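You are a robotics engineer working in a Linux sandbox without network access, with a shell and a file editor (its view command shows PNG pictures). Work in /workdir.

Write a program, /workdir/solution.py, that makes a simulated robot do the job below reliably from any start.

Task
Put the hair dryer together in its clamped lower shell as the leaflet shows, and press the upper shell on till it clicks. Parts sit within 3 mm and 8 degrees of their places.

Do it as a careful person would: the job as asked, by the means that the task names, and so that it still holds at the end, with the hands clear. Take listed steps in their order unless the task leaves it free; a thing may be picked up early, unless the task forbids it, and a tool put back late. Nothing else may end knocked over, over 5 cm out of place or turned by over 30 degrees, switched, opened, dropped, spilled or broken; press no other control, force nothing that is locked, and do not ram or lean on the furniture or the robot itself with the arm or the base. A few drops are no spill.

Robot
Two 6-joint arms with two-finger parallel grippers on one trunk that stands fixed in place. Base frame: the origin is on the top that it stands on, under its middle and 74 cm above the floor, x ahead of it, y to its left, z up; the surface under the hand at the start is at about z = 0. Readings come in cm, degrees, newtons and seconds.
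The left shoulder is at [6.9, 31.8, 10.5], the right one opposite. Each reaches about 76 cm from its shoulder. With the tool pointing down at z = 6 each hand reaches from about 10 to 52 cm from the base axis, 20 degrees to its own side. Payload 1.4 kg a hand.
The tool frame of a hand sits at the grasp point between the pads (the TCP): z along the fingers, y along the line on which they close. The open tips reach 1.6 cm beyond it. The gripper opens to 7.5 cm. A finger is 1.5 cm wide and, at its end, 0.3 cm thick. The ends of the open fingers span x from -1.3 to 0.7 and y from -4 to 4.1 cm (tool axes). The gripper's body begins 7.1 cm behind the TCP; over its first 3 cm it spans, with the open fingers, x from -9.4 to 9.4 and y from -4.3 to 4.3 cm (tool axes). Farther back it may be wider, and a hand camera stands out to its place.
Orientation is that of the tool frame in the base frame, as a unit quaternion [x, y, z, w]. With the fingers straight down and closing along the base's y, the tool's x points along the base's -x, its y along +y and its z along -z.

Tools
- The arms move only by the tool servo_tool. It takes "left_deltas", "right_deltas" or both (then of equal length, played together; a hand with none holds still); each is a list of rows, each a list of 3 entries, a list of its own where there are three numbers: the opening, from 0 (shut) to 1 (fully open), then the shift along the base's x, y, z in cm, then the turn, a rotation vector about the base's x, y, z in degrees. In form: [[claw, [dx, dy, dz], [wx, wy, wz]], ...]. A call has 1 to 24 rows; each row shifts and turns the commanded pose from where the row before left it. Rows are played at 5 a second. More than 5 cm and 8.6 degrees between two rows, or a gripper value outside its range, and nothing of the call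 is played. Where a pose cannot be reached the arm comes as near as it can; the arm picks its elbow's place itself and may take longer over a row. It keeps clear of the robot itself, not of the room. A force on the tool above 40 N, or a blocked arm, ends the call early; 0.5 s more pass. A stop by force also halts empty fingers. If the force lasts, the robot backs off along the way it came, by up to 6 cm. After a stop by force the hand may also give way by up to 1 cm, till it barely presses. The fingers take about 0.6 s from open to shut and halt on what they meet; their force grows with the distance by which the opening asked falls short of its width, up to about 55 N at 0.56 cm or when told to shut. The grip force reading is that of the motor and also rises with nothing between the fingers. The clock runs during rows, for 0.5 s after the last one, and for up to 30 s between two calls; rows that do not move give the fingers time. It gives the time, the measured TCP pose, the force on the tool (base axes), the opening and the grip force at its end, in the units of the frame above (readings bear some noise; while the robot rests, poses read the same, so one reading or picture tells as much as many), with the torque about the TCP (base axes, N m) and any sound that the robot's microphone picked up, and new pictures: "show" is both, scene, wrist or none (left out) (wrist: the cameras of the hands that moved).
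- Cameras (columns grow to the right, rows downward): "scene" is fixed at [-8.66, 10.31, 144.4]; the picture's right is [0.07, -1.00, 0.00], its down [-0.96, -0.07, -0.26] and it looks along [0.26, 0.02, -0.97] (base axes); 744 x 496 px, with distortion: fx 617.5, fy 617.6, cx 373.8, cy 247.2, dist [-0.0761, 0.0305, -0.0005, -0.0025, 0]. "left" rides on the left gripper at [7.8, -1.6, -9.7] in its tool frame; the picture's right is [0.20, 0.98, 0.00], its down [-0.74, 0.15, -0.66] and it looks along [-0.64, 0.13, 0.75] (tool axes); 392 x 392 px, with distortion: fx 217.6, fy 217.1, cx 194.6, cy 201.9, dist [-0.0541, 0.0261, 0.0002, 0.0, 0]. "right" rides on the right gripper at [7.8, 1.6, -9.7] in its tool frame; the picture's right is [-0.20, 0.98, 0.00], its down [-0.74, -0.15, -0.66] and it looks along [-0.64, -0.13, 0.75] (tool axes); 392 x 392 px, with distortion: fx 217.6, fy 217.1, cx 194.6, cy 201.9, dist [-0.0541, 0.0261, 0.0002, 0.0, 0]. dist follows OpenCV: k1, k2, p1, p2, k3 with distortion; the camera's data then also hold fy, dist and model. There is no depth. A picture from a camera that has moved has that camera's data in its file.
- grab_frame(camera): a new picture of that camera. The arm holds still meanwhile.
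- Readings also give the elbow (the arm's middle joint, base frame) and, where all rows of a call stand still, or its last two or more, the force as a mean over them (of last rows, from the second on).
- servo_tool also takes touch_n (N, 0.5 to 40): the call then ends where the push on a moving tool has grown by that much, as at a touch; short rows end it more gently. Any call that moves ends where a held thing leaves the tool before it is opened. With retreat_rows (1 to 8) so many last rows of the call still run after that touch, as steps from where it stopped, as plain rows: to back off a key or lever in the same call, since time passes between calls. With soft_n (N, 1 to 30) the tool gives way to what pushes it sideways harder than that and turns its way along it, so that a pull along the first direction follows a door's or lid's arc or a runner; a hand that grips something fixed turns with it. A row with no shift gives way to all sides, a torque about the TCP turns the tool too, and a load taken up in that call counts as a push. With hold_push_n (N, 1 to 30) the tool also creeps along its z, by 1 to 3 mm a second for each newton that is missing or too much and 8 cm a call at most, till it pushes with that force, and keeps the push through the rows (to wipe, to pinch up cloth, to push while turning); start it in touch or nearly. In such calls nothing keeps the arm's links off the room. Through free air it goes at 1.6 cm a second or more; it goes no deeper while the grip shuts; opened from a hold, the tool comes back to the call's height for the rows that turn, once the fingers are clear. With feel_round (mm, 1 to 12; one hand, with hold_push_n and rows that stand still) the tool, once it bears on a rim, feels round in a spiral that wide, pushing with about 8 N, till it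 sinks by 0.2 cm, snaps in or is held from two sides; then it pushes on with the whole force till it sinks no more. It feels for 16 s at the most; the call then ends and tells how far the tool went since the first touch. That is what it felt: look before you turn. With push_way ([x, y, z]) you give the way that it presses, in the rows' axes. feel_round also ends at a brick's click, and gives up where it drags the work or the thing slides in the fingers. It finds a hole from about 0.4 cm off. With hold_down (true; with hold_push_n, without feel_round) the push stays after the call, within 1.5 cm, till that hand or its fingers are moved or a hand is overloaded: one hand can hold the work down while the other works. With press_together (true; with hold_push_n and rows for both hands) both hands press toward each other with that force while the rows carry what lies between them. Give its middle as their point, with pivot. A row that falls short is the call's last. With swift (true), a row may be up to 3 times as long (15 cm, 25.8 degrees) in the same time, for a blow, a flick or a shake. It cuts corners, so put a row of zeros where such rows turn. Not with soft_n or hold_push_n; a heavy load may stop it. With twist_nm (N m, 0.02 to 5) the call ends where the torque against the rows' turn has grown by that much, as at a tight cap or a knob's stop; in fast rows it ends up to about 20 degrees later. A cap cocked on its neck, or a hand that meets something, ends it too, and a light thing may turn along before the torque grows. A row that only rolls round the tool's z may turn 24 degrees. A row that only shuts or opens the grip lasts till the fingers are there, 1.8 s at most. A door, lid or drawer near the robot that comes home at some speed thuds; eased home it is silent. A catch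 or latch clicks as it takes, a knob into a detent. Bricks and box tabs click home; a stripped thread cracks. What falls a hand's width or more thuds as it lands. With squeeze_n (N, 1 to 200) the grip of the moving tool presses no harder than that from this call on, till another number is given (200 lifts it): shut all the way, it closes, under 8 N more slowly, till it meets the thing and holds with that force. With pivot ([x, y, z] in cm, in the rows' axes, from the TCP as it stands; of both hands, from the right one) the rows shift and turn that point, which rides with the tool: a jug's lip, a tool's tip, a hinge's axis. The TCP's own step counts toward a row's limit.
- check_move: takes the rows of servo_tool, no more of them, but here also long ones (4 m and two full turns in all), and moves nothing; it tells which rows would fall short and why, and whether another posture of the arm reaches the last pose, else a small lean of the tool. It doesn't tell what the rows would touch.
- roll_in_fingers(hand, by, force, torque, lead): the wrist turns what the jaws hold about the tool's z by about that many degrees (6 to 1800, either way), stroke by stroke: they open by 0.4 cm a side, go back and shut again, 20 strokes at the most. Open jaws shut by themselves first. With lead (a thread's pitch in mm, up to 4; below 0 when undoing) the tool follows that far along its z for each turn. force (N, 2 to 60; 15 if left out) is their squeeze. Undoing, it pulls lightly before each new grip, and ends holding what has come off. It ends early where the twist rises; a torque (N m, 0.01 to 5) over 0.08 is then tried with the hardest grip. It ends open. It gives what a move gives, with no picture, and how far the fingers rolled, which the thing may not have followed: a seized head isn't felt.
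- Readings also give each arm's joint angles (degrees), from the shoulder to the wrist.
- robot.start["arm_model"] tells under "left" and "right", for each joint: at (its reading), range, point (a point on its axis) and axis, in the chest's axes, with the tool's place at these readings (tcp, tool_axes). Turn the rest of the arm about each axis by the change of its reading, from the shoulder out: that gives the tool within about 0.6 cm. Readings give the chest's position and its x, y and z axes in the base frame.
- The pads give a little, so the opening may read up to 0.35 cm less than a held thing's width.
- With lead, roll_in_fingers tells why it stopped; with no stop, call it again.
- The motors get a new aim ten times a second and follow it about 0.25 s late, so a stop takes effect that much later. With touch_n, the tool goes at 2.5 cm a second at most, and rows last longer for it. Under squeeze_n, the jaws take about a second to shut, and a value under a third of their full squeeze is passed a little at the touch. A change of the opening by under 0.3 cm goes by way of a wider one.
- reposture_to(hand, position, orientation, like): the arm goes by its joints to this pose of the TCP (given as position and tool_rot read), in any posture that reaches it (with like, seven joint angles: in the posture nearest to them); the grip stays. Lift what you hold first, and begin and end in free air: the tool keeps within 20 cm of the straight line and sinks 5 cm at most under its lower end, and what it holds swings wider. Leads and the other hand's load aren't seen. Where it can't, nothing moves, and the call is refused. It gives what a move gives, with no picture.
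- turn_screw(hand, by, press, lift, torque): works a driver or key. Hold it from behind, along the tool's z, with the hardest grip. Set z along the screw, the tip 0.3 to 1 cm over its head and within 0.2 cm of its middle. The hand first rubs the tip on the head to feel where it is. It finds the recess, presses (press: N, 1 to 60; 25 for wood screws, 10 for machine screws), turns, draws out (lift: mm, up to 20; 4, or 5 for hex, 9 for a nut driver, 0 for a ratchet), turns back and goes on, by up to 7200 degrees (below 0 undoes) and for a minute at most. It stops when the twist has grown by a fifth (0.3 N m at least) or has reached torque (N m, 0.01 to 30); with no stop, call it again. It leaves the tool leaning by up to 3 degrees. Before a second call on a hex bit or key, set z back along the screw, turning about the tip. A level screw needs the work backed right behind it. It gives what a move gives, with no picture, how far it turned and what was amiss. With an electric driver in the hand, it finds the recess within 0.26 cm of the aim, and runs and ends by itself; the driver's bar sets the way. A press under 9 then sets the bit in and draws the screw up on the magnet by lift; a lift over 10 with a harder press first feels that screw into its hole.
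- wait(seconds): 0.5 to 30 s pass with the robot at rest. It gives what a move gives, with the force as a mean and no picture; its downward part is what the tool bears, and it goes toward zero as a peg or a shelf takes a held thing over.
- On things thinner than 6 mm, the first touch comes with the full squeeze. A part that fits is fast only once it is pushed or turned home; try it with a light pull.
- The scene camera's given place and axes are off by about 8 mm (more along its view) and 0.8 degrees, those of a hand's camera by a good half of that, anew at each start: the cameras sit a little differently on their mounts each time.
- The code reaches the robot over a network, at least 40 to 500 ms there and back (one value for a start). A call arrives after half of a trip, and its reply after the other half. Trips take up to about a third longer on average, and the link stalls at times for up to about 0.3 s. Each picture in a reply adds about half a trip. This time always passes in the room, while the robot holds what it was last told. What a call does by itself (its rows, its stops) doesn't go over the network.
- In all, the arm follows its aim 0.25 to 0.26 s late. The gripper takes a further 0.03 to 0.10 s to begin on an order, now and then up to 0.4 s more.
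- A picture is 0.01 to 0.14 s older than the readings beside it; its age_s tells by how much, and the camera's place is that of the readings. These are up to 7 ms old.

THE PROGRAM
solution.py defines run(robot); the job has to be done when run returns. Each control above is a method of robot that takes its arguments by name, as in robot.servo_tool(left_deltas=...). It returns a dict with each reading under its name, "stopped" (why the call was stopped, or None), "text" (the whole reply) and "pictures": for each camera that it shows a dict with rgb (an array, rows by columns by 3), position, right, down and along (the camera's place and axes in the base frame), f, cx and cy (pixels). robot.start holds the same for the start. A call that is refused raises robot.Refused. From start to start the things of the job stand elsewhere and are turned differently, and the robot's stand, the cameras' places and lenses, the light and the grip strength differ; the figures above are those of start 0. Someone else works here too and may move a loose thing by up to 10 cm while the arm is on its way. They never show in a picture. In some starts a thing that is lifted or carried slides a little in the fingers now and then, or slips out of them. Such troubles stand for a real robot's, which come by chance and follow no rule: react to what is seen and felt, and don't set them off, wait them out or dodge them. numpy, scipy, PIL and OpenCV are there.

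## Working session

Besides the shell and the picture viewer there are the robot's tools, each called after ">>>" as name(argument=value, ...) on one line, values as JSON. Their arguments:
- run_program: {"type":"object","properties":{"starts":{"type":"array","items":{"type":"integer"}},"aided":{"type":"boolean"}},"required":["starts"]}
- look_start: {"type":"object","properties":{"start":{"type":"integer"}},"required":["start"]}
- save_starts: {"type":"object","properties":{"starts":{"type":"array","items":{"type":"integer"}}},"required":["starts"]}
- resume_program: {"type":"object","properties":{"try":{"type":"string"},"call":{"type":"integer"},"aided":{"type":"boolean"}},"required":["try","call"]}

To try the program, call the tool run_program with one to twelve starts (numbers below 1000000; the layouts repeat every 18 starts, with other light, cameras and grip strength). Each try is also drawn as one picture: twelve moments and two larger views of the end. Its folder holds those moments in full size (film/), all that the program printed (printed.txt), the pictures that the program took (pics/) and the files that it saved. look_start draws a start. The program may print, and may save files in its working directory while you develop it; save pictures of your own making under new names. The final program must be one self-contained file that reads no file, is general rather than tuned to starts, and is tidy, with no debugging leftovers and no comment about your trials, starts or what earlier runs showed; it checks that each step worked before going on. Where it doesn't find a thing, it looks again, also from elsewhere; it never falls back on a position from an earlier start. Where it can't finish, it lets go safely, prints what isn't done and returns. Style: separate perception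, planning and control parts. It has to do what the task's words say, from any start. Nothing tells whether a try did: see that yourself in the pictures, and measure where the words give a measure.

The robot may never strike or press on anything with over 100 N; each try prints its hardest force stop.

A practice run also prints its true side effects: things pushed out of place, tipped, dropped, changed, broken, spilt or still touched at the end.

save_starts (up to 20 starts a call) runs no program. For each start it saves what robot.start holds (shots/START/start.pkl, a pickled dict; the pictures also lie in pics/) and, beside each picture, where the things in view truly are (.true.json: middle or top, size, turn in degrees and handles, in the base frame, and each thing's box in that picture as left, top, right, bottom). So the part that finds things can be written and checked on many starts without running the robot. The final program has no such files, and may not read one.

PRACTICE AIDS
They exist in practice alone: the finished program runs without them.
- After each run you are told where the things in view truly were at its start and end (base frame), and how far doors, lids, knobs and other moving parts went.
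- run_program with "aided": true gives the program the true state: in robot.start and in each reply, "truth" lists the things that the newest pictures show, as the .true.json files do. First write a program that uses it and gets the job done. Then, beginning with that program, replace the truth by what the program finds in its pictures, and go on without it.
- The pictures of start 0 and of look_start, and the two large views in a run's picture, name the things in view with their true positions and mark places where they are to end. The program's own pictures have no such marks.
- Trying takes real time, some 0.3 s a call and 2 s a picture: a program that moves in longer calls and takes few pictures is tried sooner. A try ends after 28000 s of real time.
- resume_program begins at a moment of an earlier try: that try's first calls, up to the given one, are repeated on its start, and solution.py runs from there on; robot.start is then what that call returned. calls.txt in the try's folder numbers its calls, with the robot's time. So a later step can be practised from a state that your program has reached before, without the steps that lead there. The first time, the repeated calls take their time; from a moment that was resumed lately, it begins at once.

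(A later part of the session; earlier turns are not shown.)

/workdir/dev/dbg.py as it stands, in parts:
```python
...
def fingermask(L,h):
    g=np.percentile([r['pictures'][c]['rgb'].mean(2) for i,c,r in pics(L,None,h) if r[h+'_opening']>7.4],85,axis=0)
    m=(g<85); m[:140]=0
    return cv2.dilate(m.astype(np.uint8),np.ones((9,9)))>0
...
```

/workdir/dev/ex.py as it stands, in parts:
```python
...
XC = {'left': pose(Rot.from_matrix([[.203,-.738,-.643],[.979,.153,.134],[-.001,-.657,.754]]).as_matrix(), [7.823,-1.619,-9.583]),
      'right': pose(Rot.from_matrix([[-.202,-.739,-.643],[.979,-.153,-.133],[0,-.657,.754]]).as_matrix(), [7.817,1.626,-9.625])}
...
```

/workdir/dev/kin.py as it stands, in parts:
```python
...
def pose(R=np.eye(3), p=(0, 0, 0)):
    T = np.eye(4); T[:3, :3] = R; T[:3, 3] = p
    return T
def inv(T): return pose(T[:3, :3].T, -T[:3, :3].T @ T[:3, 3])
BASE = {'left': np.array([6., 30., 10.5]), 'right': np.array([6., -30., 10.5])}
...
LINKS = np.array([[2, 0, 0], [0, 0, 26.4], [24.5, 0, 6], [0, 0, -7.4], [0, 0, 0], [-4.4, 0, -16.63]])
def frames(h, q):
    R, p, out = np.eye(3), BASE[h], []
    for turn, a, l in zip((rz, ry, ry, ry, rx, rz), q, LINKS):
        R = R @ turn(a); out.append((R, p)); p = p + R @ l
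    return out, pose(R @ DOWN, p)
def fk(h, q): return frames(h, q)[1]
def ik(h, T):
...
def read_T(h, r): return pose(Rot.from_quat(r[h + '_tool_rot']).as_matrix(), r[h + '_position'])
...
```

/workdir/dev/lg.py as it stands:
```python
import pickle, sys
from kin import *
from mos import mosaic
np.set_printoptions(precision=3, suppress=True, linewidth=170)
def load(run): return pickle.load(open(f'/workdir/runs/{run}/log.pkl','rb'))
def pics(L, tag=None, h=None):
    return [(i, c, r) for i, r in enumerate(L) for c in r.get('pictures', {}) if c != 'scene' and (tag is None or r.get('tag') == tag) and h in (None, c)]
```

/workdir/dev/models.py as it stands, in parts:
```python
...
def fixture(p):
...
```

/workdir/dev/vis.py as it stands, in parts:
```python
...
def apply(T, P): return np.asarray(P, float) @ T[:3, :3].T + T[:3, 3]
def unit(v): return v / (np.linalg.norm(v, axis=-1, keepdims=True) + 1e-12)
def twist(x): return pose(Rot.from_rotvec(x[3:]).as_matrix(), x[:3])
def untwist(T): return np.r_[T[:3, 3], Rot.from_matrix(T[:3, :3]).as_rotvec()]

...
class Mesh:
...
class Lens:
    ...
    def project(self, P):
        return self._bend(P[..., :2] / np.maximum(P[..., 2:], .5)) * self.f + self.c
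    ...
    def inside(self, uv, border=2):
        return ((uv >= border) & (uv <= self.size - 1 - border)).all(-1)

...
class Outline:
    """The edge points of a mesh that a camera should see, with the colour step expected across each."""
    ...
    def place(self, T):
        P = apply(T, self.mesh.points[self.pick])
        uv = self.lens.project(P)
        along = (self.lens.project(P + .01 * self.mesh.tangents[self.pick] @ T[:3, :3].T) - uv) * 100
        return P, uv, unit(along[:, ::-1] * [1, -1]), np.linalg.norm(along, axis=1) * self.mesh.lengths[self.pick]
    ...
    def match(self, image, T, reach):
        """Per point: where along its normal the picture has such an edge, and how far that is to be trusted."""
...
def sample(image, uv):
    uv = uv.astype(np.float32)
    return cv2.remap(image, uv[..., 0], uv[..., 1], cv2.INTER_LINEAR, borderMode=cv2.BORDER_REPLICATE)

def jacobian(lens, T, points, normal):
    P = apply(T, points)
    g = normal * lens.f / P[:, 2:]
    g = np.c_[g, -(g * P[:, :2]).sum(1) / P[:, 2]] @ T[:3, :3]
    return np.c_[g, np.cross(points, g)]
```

View /workdir/tmp/a.png

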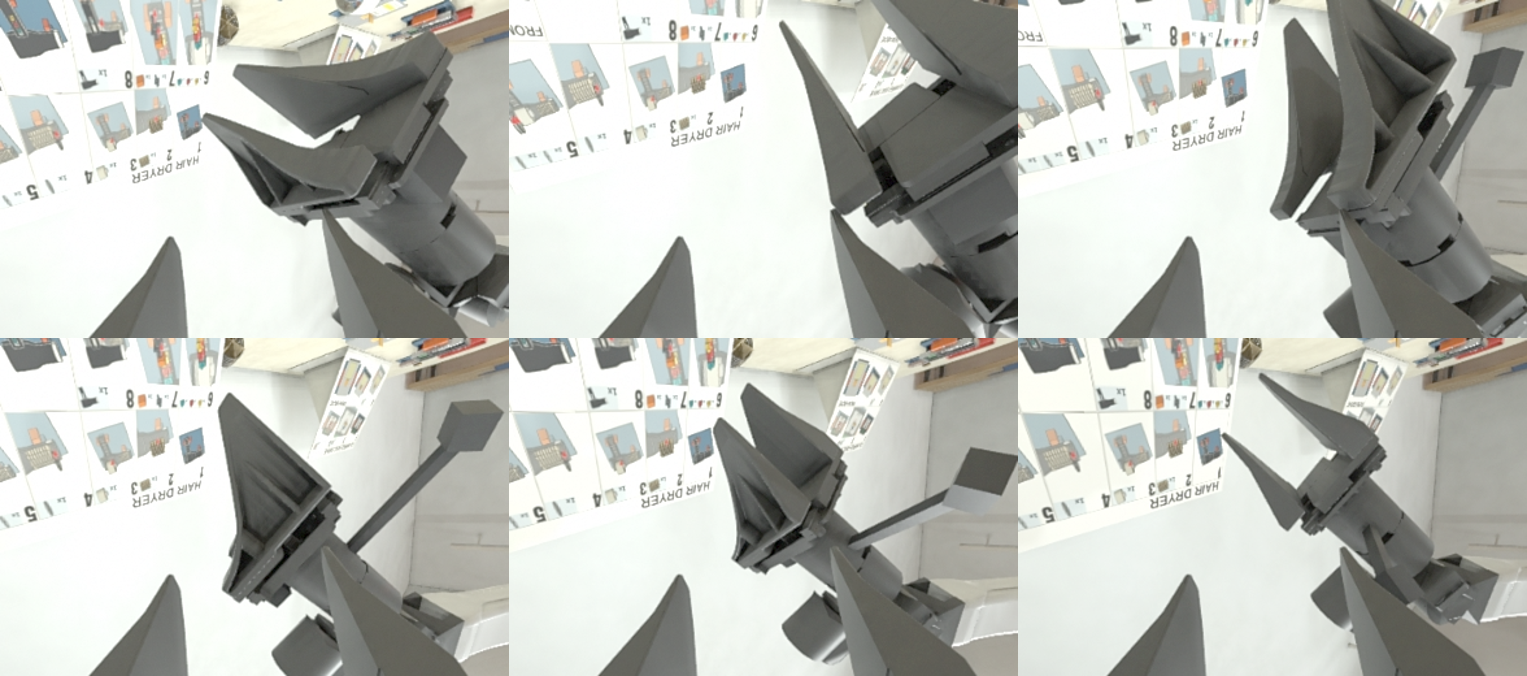

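View /workdir/tmp/b.png

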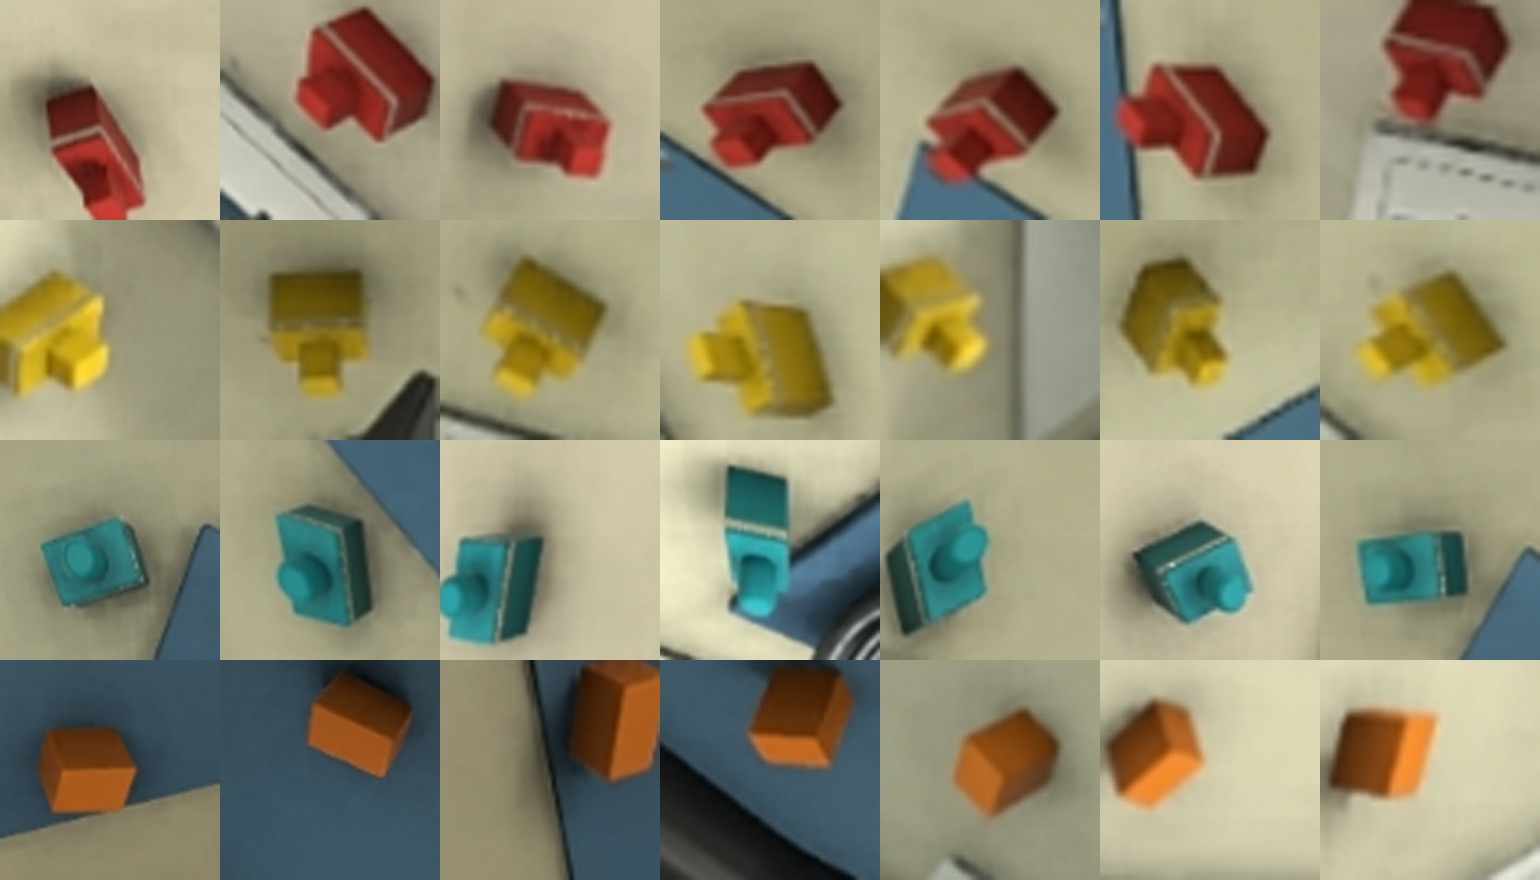

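```bash
cd /workdir
cat > dev/rig.py <<'EOF'
from vis import *
from ex import XC as MOUNT
DEG = np.pi / 180

def gravity_torques(h, q):
    fr, _ = frames(h, q)
    total, moment, out = 0, np.zeros(3), []
    for (R, p), link, mass, axis in zip(fr[::-1], LINKS[::-1], (.8, .4, .4, 1., 1.5, 0), (2, 0, 1, 1, 1, 2)):
        total, moment = total + mass, moment + mass * (p + R @ link / 2)
        out.append(np.cross(moment - total * p, [0, 0, -.0981]) @ R[:, axis])
    return np.array(out[::-1])

class Belief:
    def __init__(self):
        self.x, self.P, self.at, self.origin, self.parent, self.q, self.way, self.load = np.zeros(0), np.zeros((0, 0)), {}, {}, {}, {}, {}, {}
        for h in BASE:
            self.put((h, 'offset'), np.diag(np.full(6, 1.5) ** 2))
            self.put((h, 'sag'), np.diag(np.array([0, .1, .1, .5, .5, .5]) ** 2))
            self.put((h, 'play'), np.diag(np.full(6, .15) ** 2))
            self.put((h, 'slack'), np.diag(np.full(6, .08) ** 2))
            self.put((h, 'mount'), np.diag(np.array([.5, .5, .7, .6 * DEG, .6 * DEG, .6 * DEG]) ** 2))
    def put(self, key, cov):
        if key not in self.at:
            self.at[key] = np.arange(len(self.x), len(self.x) + len(cov))
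            self.x, self.P = np.pad(self.x, (0, len(cov))), np.pad(self.P, (0, len(cov)))
        i = self.at[key]
        self.x[i], self.P[i], self.P[:, i] = 0, 0, 0
        self.P[np.ix_(i, i)] = cov
    def set_body(self, name, T, sigma, parent=None):
        """sigma: cm and degrees along the parent's axes."""
        turn = np.kron(np.eye(2), T[:3, :3].T) * (np.array(sigma) * [1, 1, 1, DEG, DEG, DEG])
        self.put(name, turn @ turn.T)
        self.origin[name], self.parent[name] = T, parent
    def read_arm(self, h, q):
        if h in self.q:
            change = q - self.q[h]
            self.way[h] = np.clip(self.way[h] + change / .2, -1, 1)
            i, keep = self.at[h, 'slack'], np.exp(-abs(change) / 6 - abs(change).max() / 30)
            self.x[i] *= keep
            self.P[i] *= keep[:, None]
            self.P[:, i] *= keep
            self.P[i, i] += .08 ** 2 * (1 - keep ** 2)
        else:
            self.way[h] = np.zeros(6)
        self.q[h], self.load[h] = q, gravity_torques(h, q)
    def error(self, h, x, load, way):
        return x[self.at[h, 'offset']] + x[self.at[h, 'sag']] * load + x[self.at[h, 'play']] * way + x[self.at[h, 'slack']]
    def tool(self, h, x=None):
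        return fk(h, self.q[h] + self.error(h, self.x if x is None else x, self.load[h], self.way[h]))
    def mount(self, h, x=None):
        return MOUNT[h] @ twist((self.x if x is None else x)[self.at[h, 'mount']])
    def camera(self, h, x=None):
        return self.tool(h, x) @ self.mount(h, x)
    def local(self, name, x=None):
        return self.origin[name] @ twist((self.x if x is None else x)[self.at[name]])
    def body(self, name, x=None):
        return self.local(name, x) if self.parent[name] is None else self.tool(self.parent[name], x) @ self.local(name, x)
    def keys(self, *names):
        arms = {self.parent.get(n, n) for n in names} - {None}
        return np.concatenate([i for k, i in self.at.items() if k in names or k[0] in arms])
    def linear(self, relation, keys):
        T = relation(self.x)
        G, back = np.zeros((6, len(self.x))), inv(T)
        for i in keys:
            x = self.x.copy()
            x[i] += 1e-4
            D = back @ relation(x)
            G[:, i] = np.r_[D[:3, 3], D[2, 1], D[0, 2], D[1, 0]] * 1e4
        return T, G
    def absorb(self, relation, keys, seen, H, b):
        start = self.x
        for _ in range(2):
            T, G = self.linear(relation, keys)
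            gain = self.P @ G.T @ np.linalg.inv(np.eye(6) + H @ G @ self.P @ G.T)
            self.x = start + gain @ (b - H @ (untwist(inv(seen) @ T) - G @ (self.x - start)))
        self.P = self.P - gain @ H @ G @ self.P
        self.P = (self.P + self.P.T) / 2

def shift_search(image, outline, T, radius, blur):
    """Best score and picture shift of an outline."""
    _, uv, normal, _ = outline.place(T)
    k = np.linspace(0, len(uv) - 1, min(len(uv), 250)).astype(int)
    pitch = max(1., blur)
    line = np.arange(-np.ceil(radius / pitch), np.ceil(radius / pitch) + 1) * pitch
    shifts = np.stack(np.meshgrid(line, line), -1).reshape(-1, 2)
    at = uv[k, None] + shifts
    slope = sample(image, at + blur * normal[k, None]) - sample(image, at - blur * normal[k, None])
    step = outline.step[k]
    hit = np.clip((slope * unit(step)[:, None]).sum(-1) / (.4 * np.linalg.norm(step, axis=1)[:, None]), -.3, 1)
    score = outline.weight[k] @ hit / outline.weight[k].sum() - .04 * (shifts ** 2).sum(1) / radius ** 2
    return score.max(), shifts[score.argmax()]

def refine(image, lens, mesh, others, up, T0, S, T=None, radius=0, mask=None):
    """Fit a mesh's pose in the camera, given a prior (T0, S). Returns the pose, its information and the share of edges found."""
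    T = T0 if T is None else T
    outline = Outline(lens, mesh, T, others, up)
    if len(outline.pick) < 12: return None
    def step(goal, normal, trust, scale, T):
        points = mesh.points[outline.pick]
        for _ in range(3):
            r = ((goal - lens.project(apply(T, points))) * normal).sum(1)
            w = trust / (1 + (r / scale) ** 2) / max(.5, scale) ** 2
            J = jacobian(lens, T, points, normal)
            H, b = J.T @ (J * w[:, None]), J.T @ (w * r)
            d = np.linalg.solve(S @ H + np.eye(6), S @ b + untwist(inv(T) @ T0))
            T, r = T @ twist(d), r - J @ d
        return T, H, b - H @ d, r
    reaches = [2.5, 2, 1.5]
    if radius > 2:
        blur = 1. if radius < 9 else 2.
        _, shift = shift_search(cv2.GaussianBlur(image, (0, 0), blur / 2), outline, T, radius, blur)
        _, uv, normal, _ = outline.place(T)
        T = step(uv + shift, normal, outline.weight, 3, T)[0]
        reaches = [4, 3] + reaches if radius > 5 else reaches
    for k, reach in enumerate(reaches):
        if k == len(reaches) - 2 or k == 0 and radius > 2:
            outline = Outline(lens, mesh, T, others, up)
            if len(outline.pick) < 12: return None
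        goal, normal, trust = outline.match(image, T, reach)
        if mask is not None:
            u=np.clip(goal.round().astype(int),0,391); ok=~mask[u[:,1],u[:,0]]; trust=trust*ok; outline.weight=outline.weight*ok
        T, H, b, r = step(goal, normal, trust, max(.45, reach / 3.3), T)
    found = (np.minimum(1.5 * trust, outline.weight) * (abs(r) < .8)).sum()
    return T, H, b, found / (outline.weight.sum() + 1e-9), found

def soften(H, b, floor):
    """Allow for what all edges of one picture get wrong together."""
    K = np.linalg.inv(np.eye(6) + H @ np.diag(np.square(floor)))
    return K @ H, K @ b

def spread(lens, mesh, T, S):
    points = mesh.V[::max(1, len(mesh.V) // 20)]
    points = points[lens.inside(lens.project(apply(T, points)), 0)]
    if not len(points): return 0
    J = np.concatenate([jacobian(lens, T, points, np.tile(n, (len(points), 1))) for n in np.eye(2)])
    return np.sqrt(((J @ S) * J).sum(1).mean())
EOF
cat > tmp/e1.py <<'EOF'
import sys,time; sys.path.insert(0,'dev')
from dbg import *
from models import *
from rig import *
P,_=pickle.load(open('tmp/fix3.pkl','rb')); S_,B_=fixture(P); mesh=Mesh(S_,blind=B_)
for run in ('004_start10','005_start2','005_start3'):
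    L=load(run); B=Belief(); n=[t for t in L[0]['truth'] if t['name']=='nozzle grille'][0]['centre']
    B.set_body('fixture',pose(p=(n[0]+9,n[1]-19.6,0)),[.1,.1,.02,.02,.02,.05]); M={h:fingermask(L,h) for h in BASE}; views=[]
    for i,r in enumerate(L):
        for h in BASE:
            if h+'_position' in r: B.read_arm(h,ik(h,read_T(h,r)))
        if r.get('tag')=='fix':
            for h,p in r['pictures'].items():
                rel=lambda x: inv(B.camera(h,x))@B.body('fixture',x); keys=B.keys(h,'fixture')
                t=time.time(); T0,G=B.linear(rel,keys); S=G@B.P@G.T; lens=Lens(p); rad=2.5*spread(lens,mesh,T0,S)
                im=p['rgb'].astype(np.float32)
                T,H,b,share,n=refine(im,lens,mesh,[],B.camera(h)[2,:3],T0,S,radius=rad,mask=M[h])
                e=untwist(inv(T0)@T); H2,b2=soften(H,b,[.015]*3+[.05*DEG]*3); B.absorb(rel,keys,T,H2,b2)
                if run!='004_start10' or i%6==0: print(i,h,'rad %.1f share %.2f n %d'%(rad,share,n),e[:3].round(2),(e[3:]/DEG).round(2),'chi',(e@np.linalg.solve(S,e)).round(1),round(time.time()-t,2))
    for k,i in B.at.items():
        if k[1]!='slack': print(k,(B.x[i]*([1,1,1,57.3,57.3,57.3] if k[1] in('mount','i') else 1)).round(2),np.sqrt(np.diag(B.P)[i]).round(2))
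    pickle.dump(B,open(f'tmp/B_{run}.pkl','wb'))
EOF
python3 tmp/e1.py
```

```text
18 left rad 7.5 share 0.82 n 1025 [ 0.04  0.03 -0.05] [ 0.02 -0.2  -0.21] chi 5.2 0.09
24 left rad 2.6 share 0.82 n 995 [-0.09  0.04 -0.05] [0.   0.24 0.09] chi 3.1 0.1
30 left rad 2.5 share 0.75 n 784 [ 0.01 -0.    0.01] [ 0.14 -0.1  -0.05] chi 4.5 0.07
36 left rad 2.2 share 0.85 n 1266 [ 0.02 -0.02 -0.06] [-0.02  0.01 -0.04] chi 3.2 0.09
42 left rad 2.2 share 0.81 n 1132 [ 0.02  0.   -0.  ] [ 0.09 -0.03 -0.  ] chi 2.7 0.09
48 left rad 2.2 share 0.71 n 1183 [ 0.02 -0.   -0.05] [ 0.   -0.01  0.04] chi 2.1 0.09
('left', 'offset') [-0.04 -0.14 -0.12 -0.26  0.27 -0.43] [0.06 0.07 0.3  0.08 0.03 0.54]
('left', 'sag') [ 0.    0.02  0.02  0.36 -0.09  0.26] [0.   0.01 0.05 0.06 0.1  0.32]
('left', 'play') [-0.15 -0.01  0.    0.01 -0.04 -0.03] [0.02 0.02 0.02 0.02 0.02 0.02]
('left', 'mount') [ 0.55 -0.02 -0.79  0.01  0.03  0.08] [0.12 0.03 0.02 0.   0.01 0.01]
('right', 'offset') [0. 0. 0. 0. 0. 0.] [1.5 1.5 1.5 1.5 1.5 1.5]
('right', 'sag') [0. 0. 0. 0. 0. 0.] [0.  0.1 0.1 0.5 0.5 0.5]
('right', 'play') [0. 0. 0. 0. 0. 0.] [0.15 0.15 0.15 0.15 0.15 0.15]
('right', 'mount') [0. 0. 0. 0. 0. 0.] [0.5  0.5  0.7  0.01 0.01 0.01]
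fixture [ 0.16  0.04  0.01  0.01  0.02 -0.01] [0.02 0.03 0.02 0.   0.   0.  ]
13 left rad 36.0 share 0.74 n 1010 [-0.4  -0.45 -0.5 ] [-0.12  2.85 -0.47] chi 3.8 0.16
14 left rad 10.3 share 0.80 n 879 [ 0.58  0.27 -0.51] [0.2  0.05 0.09] chi 18.5 0.12
15 left rad 7.4 share 0.80 n 786 [-0.3   0.6  -0.54] [0.49 0.97 0.11] chi 9.4 0.12
16 left rad 4.0 share 0.85 n 794 [-0.03 -0.14  0.08] [-0.33 -0.03 -0.01] chi 2.5 0.09
17 left rad 3.8 share 0.84 n 877 [0.26 0.21 0.11] [-0.3  -0.06  0.12] chi 20.2 0.1
18 left rad 4.5 share 0.76 n 767 [-0.11 -0.01  0.13] [ 0.01 -0.1   0.12] chi 8.2 0.13
19 left rad 3.4 share 0.77 n 954 [ 0.09 -0.1   0.19] [-0.44 -0.42 -0.05] chi 10.4 0.1
21 left rad 3.0 share 0.79 n 1075 [ 0.    0.16 -0.07] [-0.19  0.1   0.29] chi 11.3 0.1
27 right rad 36.4 share 0.48 n 387 [ 0.12  0.15 -0.27] [ 0.09 -2.05  0.35] chi 3.7 0.16
28 right rad 9.8 share 0.71 n 517 [0.01 1.03 0.56] [ 0.58 -1.02  0.92] chi 32.0 0.13
29 right rad 3.8 share 0.69 n 553 [0.03 0.02 0.1 ] [-0.   -0.14 -0.18] chi 1.9 0.1
30 right rad 4.7 share 0.73 n 606 [0.08 0.19 0.41] [ 0.04 -0.16 -0.38] chi 20.7 0.13
31 right rad 7.3 share 0.75 n 630 [ 0.26  0.11 -0.04] [-0.78 -0.05  0.53] chi 26.7 0.12
32 right rad 3.2 share 0.78 n 844 [-0.13  0.14  0.1 ] [0.27 0.07 0.36] chi 8.6 0.1
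('left', 'offset') [-0.21 -1.97  2.88 -2.91 -0.21  0.02] [0.13 0.23 0.58 0.21 0.06 0.55]
('left', 'sag') [ 0.    0.09 -0.14  0.37  0.07  0.15] [0.   0.03 0.09 0.17 0.28 0.47]
('left', 'play') [-0.12 -0.17 -0.22 -0.12 -0.07 -0.05] [0.04 0.05 0.05 0.05 0.04 0.05]
('left', 'mount') [ 0.26  0.39 -0.62 -0.61  0.16 -0.12] [0.12 0.07 0.07 0.   0.01 0.01]
('right', 'offset') [-0.89  0.83 -1.49  1.27  0.69 -0.85] [0.11 0.36 0.57 0.25 0.11 0.55]
('right', 'sag') [ 0.    0.01  0.03  1.11  0.59 -0.15] [0.   0.04 0.09 0.29 0.23 0.47]
('right', 'play') [ 0.01  0.18  0.34 -0.03  0.02 -0.2 ] [0.06 0.06 0.09 0.1  0.06 0.06]
('right', 'mount') [ 0.2   0.01 -0.24  0.39  0.27  0.46] [0.13 0.05 0.07 0.   0.01 0.01]
fixture [ 0.34  0.    0.   -0.    0.02 -0.15] [0.05 0.06 0.02 0.   0.   0.  ]
13 left rad 37.4 share 0.76 n 1003 [-0.1   0.01 -0.15] [-1.42  2.5   0.71] chi 4.3 0.15
14 left rad 10.8 share 0.80 n 901 [ 0.53  0.07 -0.3 ] [-0.22 -0.15 -0.08] chi 17.0 0.12
15 left rad 8.0 share 0.79 n 732 [-0.18  0.24 -0.4 ] [-0.2   0.64 -0.1 ] chi 9.9 0.11
16 left rad 4.4 share 0.84 n 779 [0.04 0.05 0.01] [-0.05 -0.19  0.05] chi 2.0 0.09
17 left rad 4.0 share 0.83 n 817 [0.17 0.18 0.06] [-0.25 -0.15  0.02] chi 11.4 0.09
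18 left rad 5.2 share 0.81 n 850 [0.17 0.23 0.16] [ 0.03 -0.37  0.26] chi 9.3 0.11
19 left rad 3.9 share 0.77 n 720 [-0.31 -0.19  0.03] [-0.16  0.06 -0.1 ] chi 6.9 0.09
21 left rad 2.8 share 0.74 n 806 [0.03 0.07 0.03] [-0.24 -0.03  0.17] chi 5.4 0.09
27 right rad 46.4 share 0.82 n 904 [-0.03 -0.38 -0.74] [-0.8   0.66 -0.14] chi 0.2 0.17
28 right rad 8.2 share 0.80 n 726 [ 0.32 -0.14  0.35] [ 0.18 -0.37 -0.22] chi 2.0 0.12
29 right rad 9.7 share 0.81 n 898 [-0.16 -0.08 -0.32] [-0.34 -0.    0.02] chi 2.1 0.11
30 right rad 6.5 share 0.67 n 582 [0.23 0.21 0.08] [ 0.32 -0.33  0.01] chi 5.1 0.12
31 right rad 6.3 share 0.64 n 714 [ 0.37 -0.18  0.05] [ 0.02 -0.54 -0.26] chi 9.5 0.11
32 right rad 3.3 share 0.71 n 672 [ 0.1   0.03 -0.  ] [ 0.09 -0.12 -0.09] chi 2.4 0.09
('left', 'offset') [-0.93 -1.    1.15 -2.14  2.2  -0.01] [0.1  0.25 0.58 0.17 0.05 0.55]
('left', 'sag') [ 0.    0.04 -0.07  0.28  0.2   0.18] [0.   0.03 0.09 0.17 0.22 0.46]
('left', 'play') [-0.1  -0.02 -0.05 -0.06 -0.03 -0.05] [0.04 0.05 0.04 0.04 0.04 0.05]
('left', 'mount') [-0.01 -0.12 -0.73  0.27 -0.08 -0.07] [0.12 0.05 0.05 0.   0.01 0.01]
('right', 'offset') [-0.19 -0.36 -0.21 -0.74  0.3   0.21] [0.11 0.49 0.57 0.27 0.1  0.55]
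('right', 'sag') [ 0.    0.08  0.02  0.18 -0.33  0.02] [0.   0.06 0.09 0.31 0.35 0.49]
('right', 'play') [-0.06 -0.12 -0.    0.02 -0.02 -0.01] [0.04 0.05 0.05 0.05 0.06 0.05]
('right', 'mount') [ 0.17  0.23 -0.69 -0.26  0.4   0.23] [0.12 0.08 0.07 0.   0.01 0.01]
fixture [ 0.5   0.09  0.   -0.    0.01 -0.06] [0.06 0.06 0.02 0.   0.   0.  ]
```

```bash
cd /workdir && ls -la . dev tmp | head -120 && wc -l dev/*.py
```

```text
.:
total 40
drwxr-xr-x  8 agent agent 4096 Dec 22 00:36 .
drwxr-xr-x 22 root  root  4096 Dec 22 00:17 ..
drwxr-xr-x  3 agent agent 4096 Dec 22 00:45 dev
drwxr-xr-x  2 agent agent 4096 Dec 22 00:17 pics
drwxr-xr-x  7 agent agent 4096 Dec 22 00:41 runs
drwxr-xr-x 20 agent agent 4096 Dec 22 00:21 shots
-rw-r--r--  1 agent agent 2418 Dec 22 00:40 solution.py
drwxr-xr-x  3 agent agent 4096 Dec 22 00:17 start0
drwxr-xr-x  2 agent agent 4096 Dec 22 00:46 tmp

dev:
total 64
drwxr-xr-x 3 agent agent 4096 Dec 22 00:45 .
drwxr-xr-x 8 agent agent 4096 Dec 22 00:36 ..
drwxr-xr-x 2 agent agent 4096 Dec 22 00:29 __pycache__
-rw-r--r-- 1 agent agent 1944 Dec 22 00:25 base.py
-rw-r--r-- 1 agent agent 2926 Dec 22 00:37 dbg.py
-rw-r--r-- 1 agent agent 3934 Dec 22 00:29 ex.py
-rw-r--r-- 1 agent agent  919 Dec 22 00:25 ex1.py
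-rw-r--r-- 1 agent agent 2255 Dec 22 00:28 kin.py
-rw-r--r-- 1 agent agent  386 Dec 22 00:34 lg.py
-rw-r--r-- 1 agent agent 2086 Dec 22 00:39 models.py
-rw-r--r-- 1 agent agent  697 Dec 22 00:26 mos.py
-rw-r--r-- 1 agent agent 7067 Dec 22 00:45 rig.py
-rw-r--r-- 1 agent agent 9389 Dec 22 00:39 vis.py

tmp:
total 470100
drwxr-xr-x 2 agent agent      4096 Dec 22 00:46 .
drwxr-xr-x 8 agent agent      4096 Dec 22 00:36 ..
-rw-r--r-- 1 agent agent     37303 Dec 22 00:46 B_004_start10.pkl
-rw-r--r-- 1 agent agent     37303 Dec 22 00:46 B_005_start2.pkl
-rw-r--r-- 1 agent agent     37303 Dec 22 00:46 B_005_start3.pkl
-rw-r--r-- 1 agent agent   1156345 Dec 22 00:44 a.png
-rw-r--r-- 1 agent agent   3897216 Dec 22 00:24 all0.png
-rw-r--r-- 1 agent agent   4084263 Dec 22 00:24 all1.png
-rw-r--r-- 1 agent agent    915801 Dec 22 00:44 b.png
-rw-r--r-- 1 agent agent      2567 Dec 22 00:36 c1.py
-rw-r--r-- 1 agent agent       747 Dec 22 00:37 c2.py
-rw-r--r-- 1 agent agent       427 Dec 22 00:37 c3.py
-rw-r--r-- 1 agent agent       383 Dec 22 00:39 c4.py
-rw-r--r-- 1 agent agent      2248 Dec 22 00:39 c5.py
-rw-r--r-- 1 agent agent      1542 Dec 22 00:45 e1.py
-rw-r--r-- 1 agent agent 158181606 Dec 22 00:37 fix.pkl
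-rw-r--r-- 1 agent agent 153734788 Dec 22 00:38 fix2.pkl
-rw-r--r-- 1 agent agent 156640832 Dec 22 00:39 fix3.pkl
-rw-r--r-- 1 agent agent      1285 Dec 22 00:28 k.py
-rw-r--r-- 1 agent agent    788332 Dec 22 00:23 leaf.png
-rw-r--r-- 1 agent agent   1788156 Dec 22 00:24 w.png
-rw-r--r-- 1 agent agent       224 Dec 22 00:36 x0.npy
   33 dev/base.py
   45 dev/dbg.py
   65 dev/ex.py
   16 dev/ex1.py
   45 dev/kin.py
    7 dev/lg.py
   23 dev/models.py
   15 dev/mos.py
  136 dev/rig.py
  164 dev/vis.py
  549 total
```

```bash
cd /workdir && cat dev/kin.py dev/ex.py
```

```text
import numpy as np
from scipy.spatial.transform import Rotation as Rot
DOWN = np.diag([-1., 1., -1.])
def _rot(i, j):
    def f(deg):
        c, s = np.cos(np.radians(deg)), np.sin(np.radians(deg))
        R = np.eye(3); R[i, i] = R[j, j] = c; R[i, j] = -s; R[j, i] = s
        return R
    return f
rx, ry, rz = _rot(1, 2), _rot(2, 0), _rot(0, 1)
def pose(R=np.eye(3), p=(0, 0, 0)):
    T = np.eye(4); T[:3, :3] = R; T[:3, 3] = p
    return T
def inv(T): return pose(T[:3, :3].T, -T[:3, :3].T @ T[:3, 3])
BASE = {'left': np.array([6., 30., 10.5]), 'right': np.array([6., -30., 10.5])}
LO = np.array([-148, -88, -88, -178, -88, -118.]); HI = np.array([148, 118, 85, -2, 88, 118.])
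LINKS = np.array([[2, 0, 0], [0, 0, 26.4], [24.5, 0, 6], [0, 0, -7.4], [0, 0, 0], [-4.4, 0, -16.63]])
def frames(h, q):
    R, p, out = np.eye(3), BASE[h], []
    for turn, a, l in zip((rz, ry, ry, ry, rx, rz), q, LINKS):
        R = R @ turn(a); out.append((R, p)); p = p + R @ l
    return out, pose(R @ DOWN, p)
def fk(h, q): return frames(h, q)[1]
def ik(h, T):
    R = T[:3, :3] @ DOWN
    w = T[:3, 3] - R @ LINKS[5] - BASE[h]
    a1 = np.degrees(np.arctan2(w[1], w[0]))
    M = rz(-a1) @ R
    pitch = np.degrees(np.arctan2(M[0, 2], M[2, 2])); a5 = -np.degrees(np.arcsin(np.clip(M[1, 2], -1, 1))); a6 = np.degrees(np.arctan2(M[1, 0], M[1, 1]))
    v = rz(-a1) @ w - ry(pitch) @ LINKS[3] - LINKS[0]
    l1, l2, d = 26.4, np.hypot(24.5, 6), np.hypot(v[0], v[2])
    c = (d * d - l1 * l1 - l2 * l2) / (2 * l1 * l2)
    if abs(c) > 1: return None
    b = np.arccos(c)
    a2 = np.degrees(np.arctan2(v[0], v[2]) - np.arctan2(l2 * np.sin(b), l1 + l2 * c))
    a3 = np.degrees(b - np.arctan2(24.5, 6))
    return np.array([a1, a2, a3, pitch - a2 - a3, a5, a6])
def margin(q): return -99 if q is None else min((q - LO).min(), (HI - q).min(), (q[2] + 76.2) / 4 - 2)
def read_q(h, r):
    j = np.array(r[h + '_joint angles']); s = 1 if h == 'right' else -1
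    return np.array([s * j[0], j[1], j[3] - 90, j[4] - 90, -s * (j[5] - 90), -s * j[6]])
def read_T(h, r): return pose(Rot.from_quat(r[h + '_tool_rot']).as_matrix(), r[h + '_position'])
def cam_T(p): 
    R = np.array([p['right'], p['down'], p['along']]).T
    return pose(Rot.from_matrix(R).as_matrix(), p['position'])
import pickle, os, time
from kin import *
XC = {'left': pose(Rot.from_matrix([[.203,-.738,-.643],[.979,.153,.134],[-.001,-.657,.754]]).as_matrix(), [7.823,-1.619,-9.583]),
      'right': pose(Rot.from_matrix([[-.202,-.739,-.643],[.979,-.153,-.133],[0,-.657,.754]]).as_matrix(), [7.817,1.626,-9.625])}
GP = np.array([[0,y,1.6] for y in (-4.1,4.1)]+[[x,y,z] for x in (-9.4,1) for y in (-6,6) for z in (-7.1,-10)]+[[x,y,-7.5] for x in (6,10) for y in (-3,3)]+[[-13,y,z] for y in (-3,3) for z in (-14,-22)])
def delta(A, B): return list(B[:3,3]-A[:3,3]), list(Rot.from_matrix(B[:3,:3]@A[:3,:3].T).as_rotvec(degrees=True))
class Ex:
    def __init__(s, robot):
        s.r = robot; s.last = robot.start; s.log = [robot.start]
        s.cmd = {h: read_T(h, s.last) for h in BASE}
        s.claw = {h: min(1, s.last[h+'_opening']/7.5) for h in BASE}
        s.truth = {}; s.note(robot.start)
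    def note(s, r):
        for t in r.get('truth', []): s.truth[t['name']] = t
    def keep(s, r, tag=None):
        r['tag'] = tag; r['cmd'] = dict(s.cmd); s.log.append(r); s.last = {**s.last, **r}; s.note(r)
        return r
    def play(s, h, Ts, claw=None, still=1, show='none', tag=None, quiet=False, **kw):
        if claw is not None: s.claw[h] = claw
        Ts = list(Ts); Ts += [Ts[-1] if Ts else s.cmd[h]]*still
        while Ts:
            part, Ts = Ts[:24], Ts[24:]
            rows = [[s.claw[h], *delta(a, b)] for a, b in zip([s.cmd[h]]+part, part)]
            r = s.r.servo_tool(**{h+'_deltas': rows}, show='none' if Ts else show, **kw)
            bad = r['stopped'] or 'out of reach' in r['text']
            s.cmd[h] = read_T(h, r) if bad else part[-1]
            s.keep(r, tag)
            if bad: print('STOPPED', r['stopped'], [l for l in r['text'].split('\n') if 'reach' in l]); break
        if not quiet:
            d = delta(s.cmd[h], read_T(h, r))
            print(len(s.log)-1, tag, h, 'cmd', s.cmd[h][:3,3].round(2), 'err', np.round(d[0],2), np.round(d[1],1), 'F', r.get(h+'_force'), 'op', r.get(h+'_opening'), 't', r['t'])
        return r
    def jpath(s, h, q0, q1, step=3.5):
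        n = 1
        while True:
            Ts = [fk(h, q0+(q1-q0)*k/n) for k in range(n+1)]
            if all(np.linalg.norm(d[0])<step and np.linalg.norm(d[1])<8.2 for d in map(delta, Ts, Ts[1:])): return Ts[1:]
            n += 1
    def line(s, h, T, step=2., A=None):
        A = s.cmd[h] if A is None else A
        p, w = map(np.array, delta(A, T)); n = max(1, int(np.ceil(max(np.linalg.norm(p)/step, np.linalg.norm(w)/8))))
        return [pose(Rot.from_rotvec(w*k/n, degrees=True).as_matrix()@A[:3,:3], A[:3,3]+p*k/n) for k in range(1, n+1)]
    def clear(s, h, T, zmin=9):
        P = GP@T[:3,:3].T+T[:3,3]
        c = P[:,2].min()-zmin
        L = s.leaf
        l = (P-[L[0],L[1],0])@rz(L[2])      # x along the board, y to its back
        d = np.maximum(np.maximum(abs(l[:,0])-21, (-9.65+l[:,2]*.45)-l[:,1]), l[:,2]-26.5)
        return min(c, d.min()-2.5)
    def goto(s, h, T, zmin=9, **kw):
        q0, q1 = ik(h, s.cmd[h]), ik(h, T)
        if margin(q1) < 1 or s.clear(h, T, zmin) < 0: return None
        for lift in (0, 10, 20, 30):
            up = np.array([0, -lift*.6, 0, 0, 0, 0])
            a, b = q0+up, q1+up
            Ts = s.jpath(h, q0, q1) if lift == 0 else s.jpath(h, q0, a)+s.jpath(h, a, b)+s.jpath(h, b, q1)
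            lim = min(0, s.clear(h, s.cmd[h], zmin))-.3
            if all(s.clear(h, X, zmin) >= lim for X in Ts): return s.play(h, Ts, **kw)
        print('no path'); return None
    def view(s, h, target, dist, yaw, pitch=0, roll=0, px=(0, -.42)):
        az = np.degrees(np.arctan2(target[1]-BASE[h][1], target[0]-BASE[h][0]))
        R = rz(az)@ry(-pitch)@rx(roll)@rz(yaw)@DOWN
        v = np.array([*px, 1]); v = XC[h][:3,:3]@v/np.linalg.norm(v)*dist+XC[h][:3,3]
        return pose(R, np.array(target)-R@v)
    def save(s, name='log.pkl'): pickle.dump(s.log, open(name, 'wb'))
```

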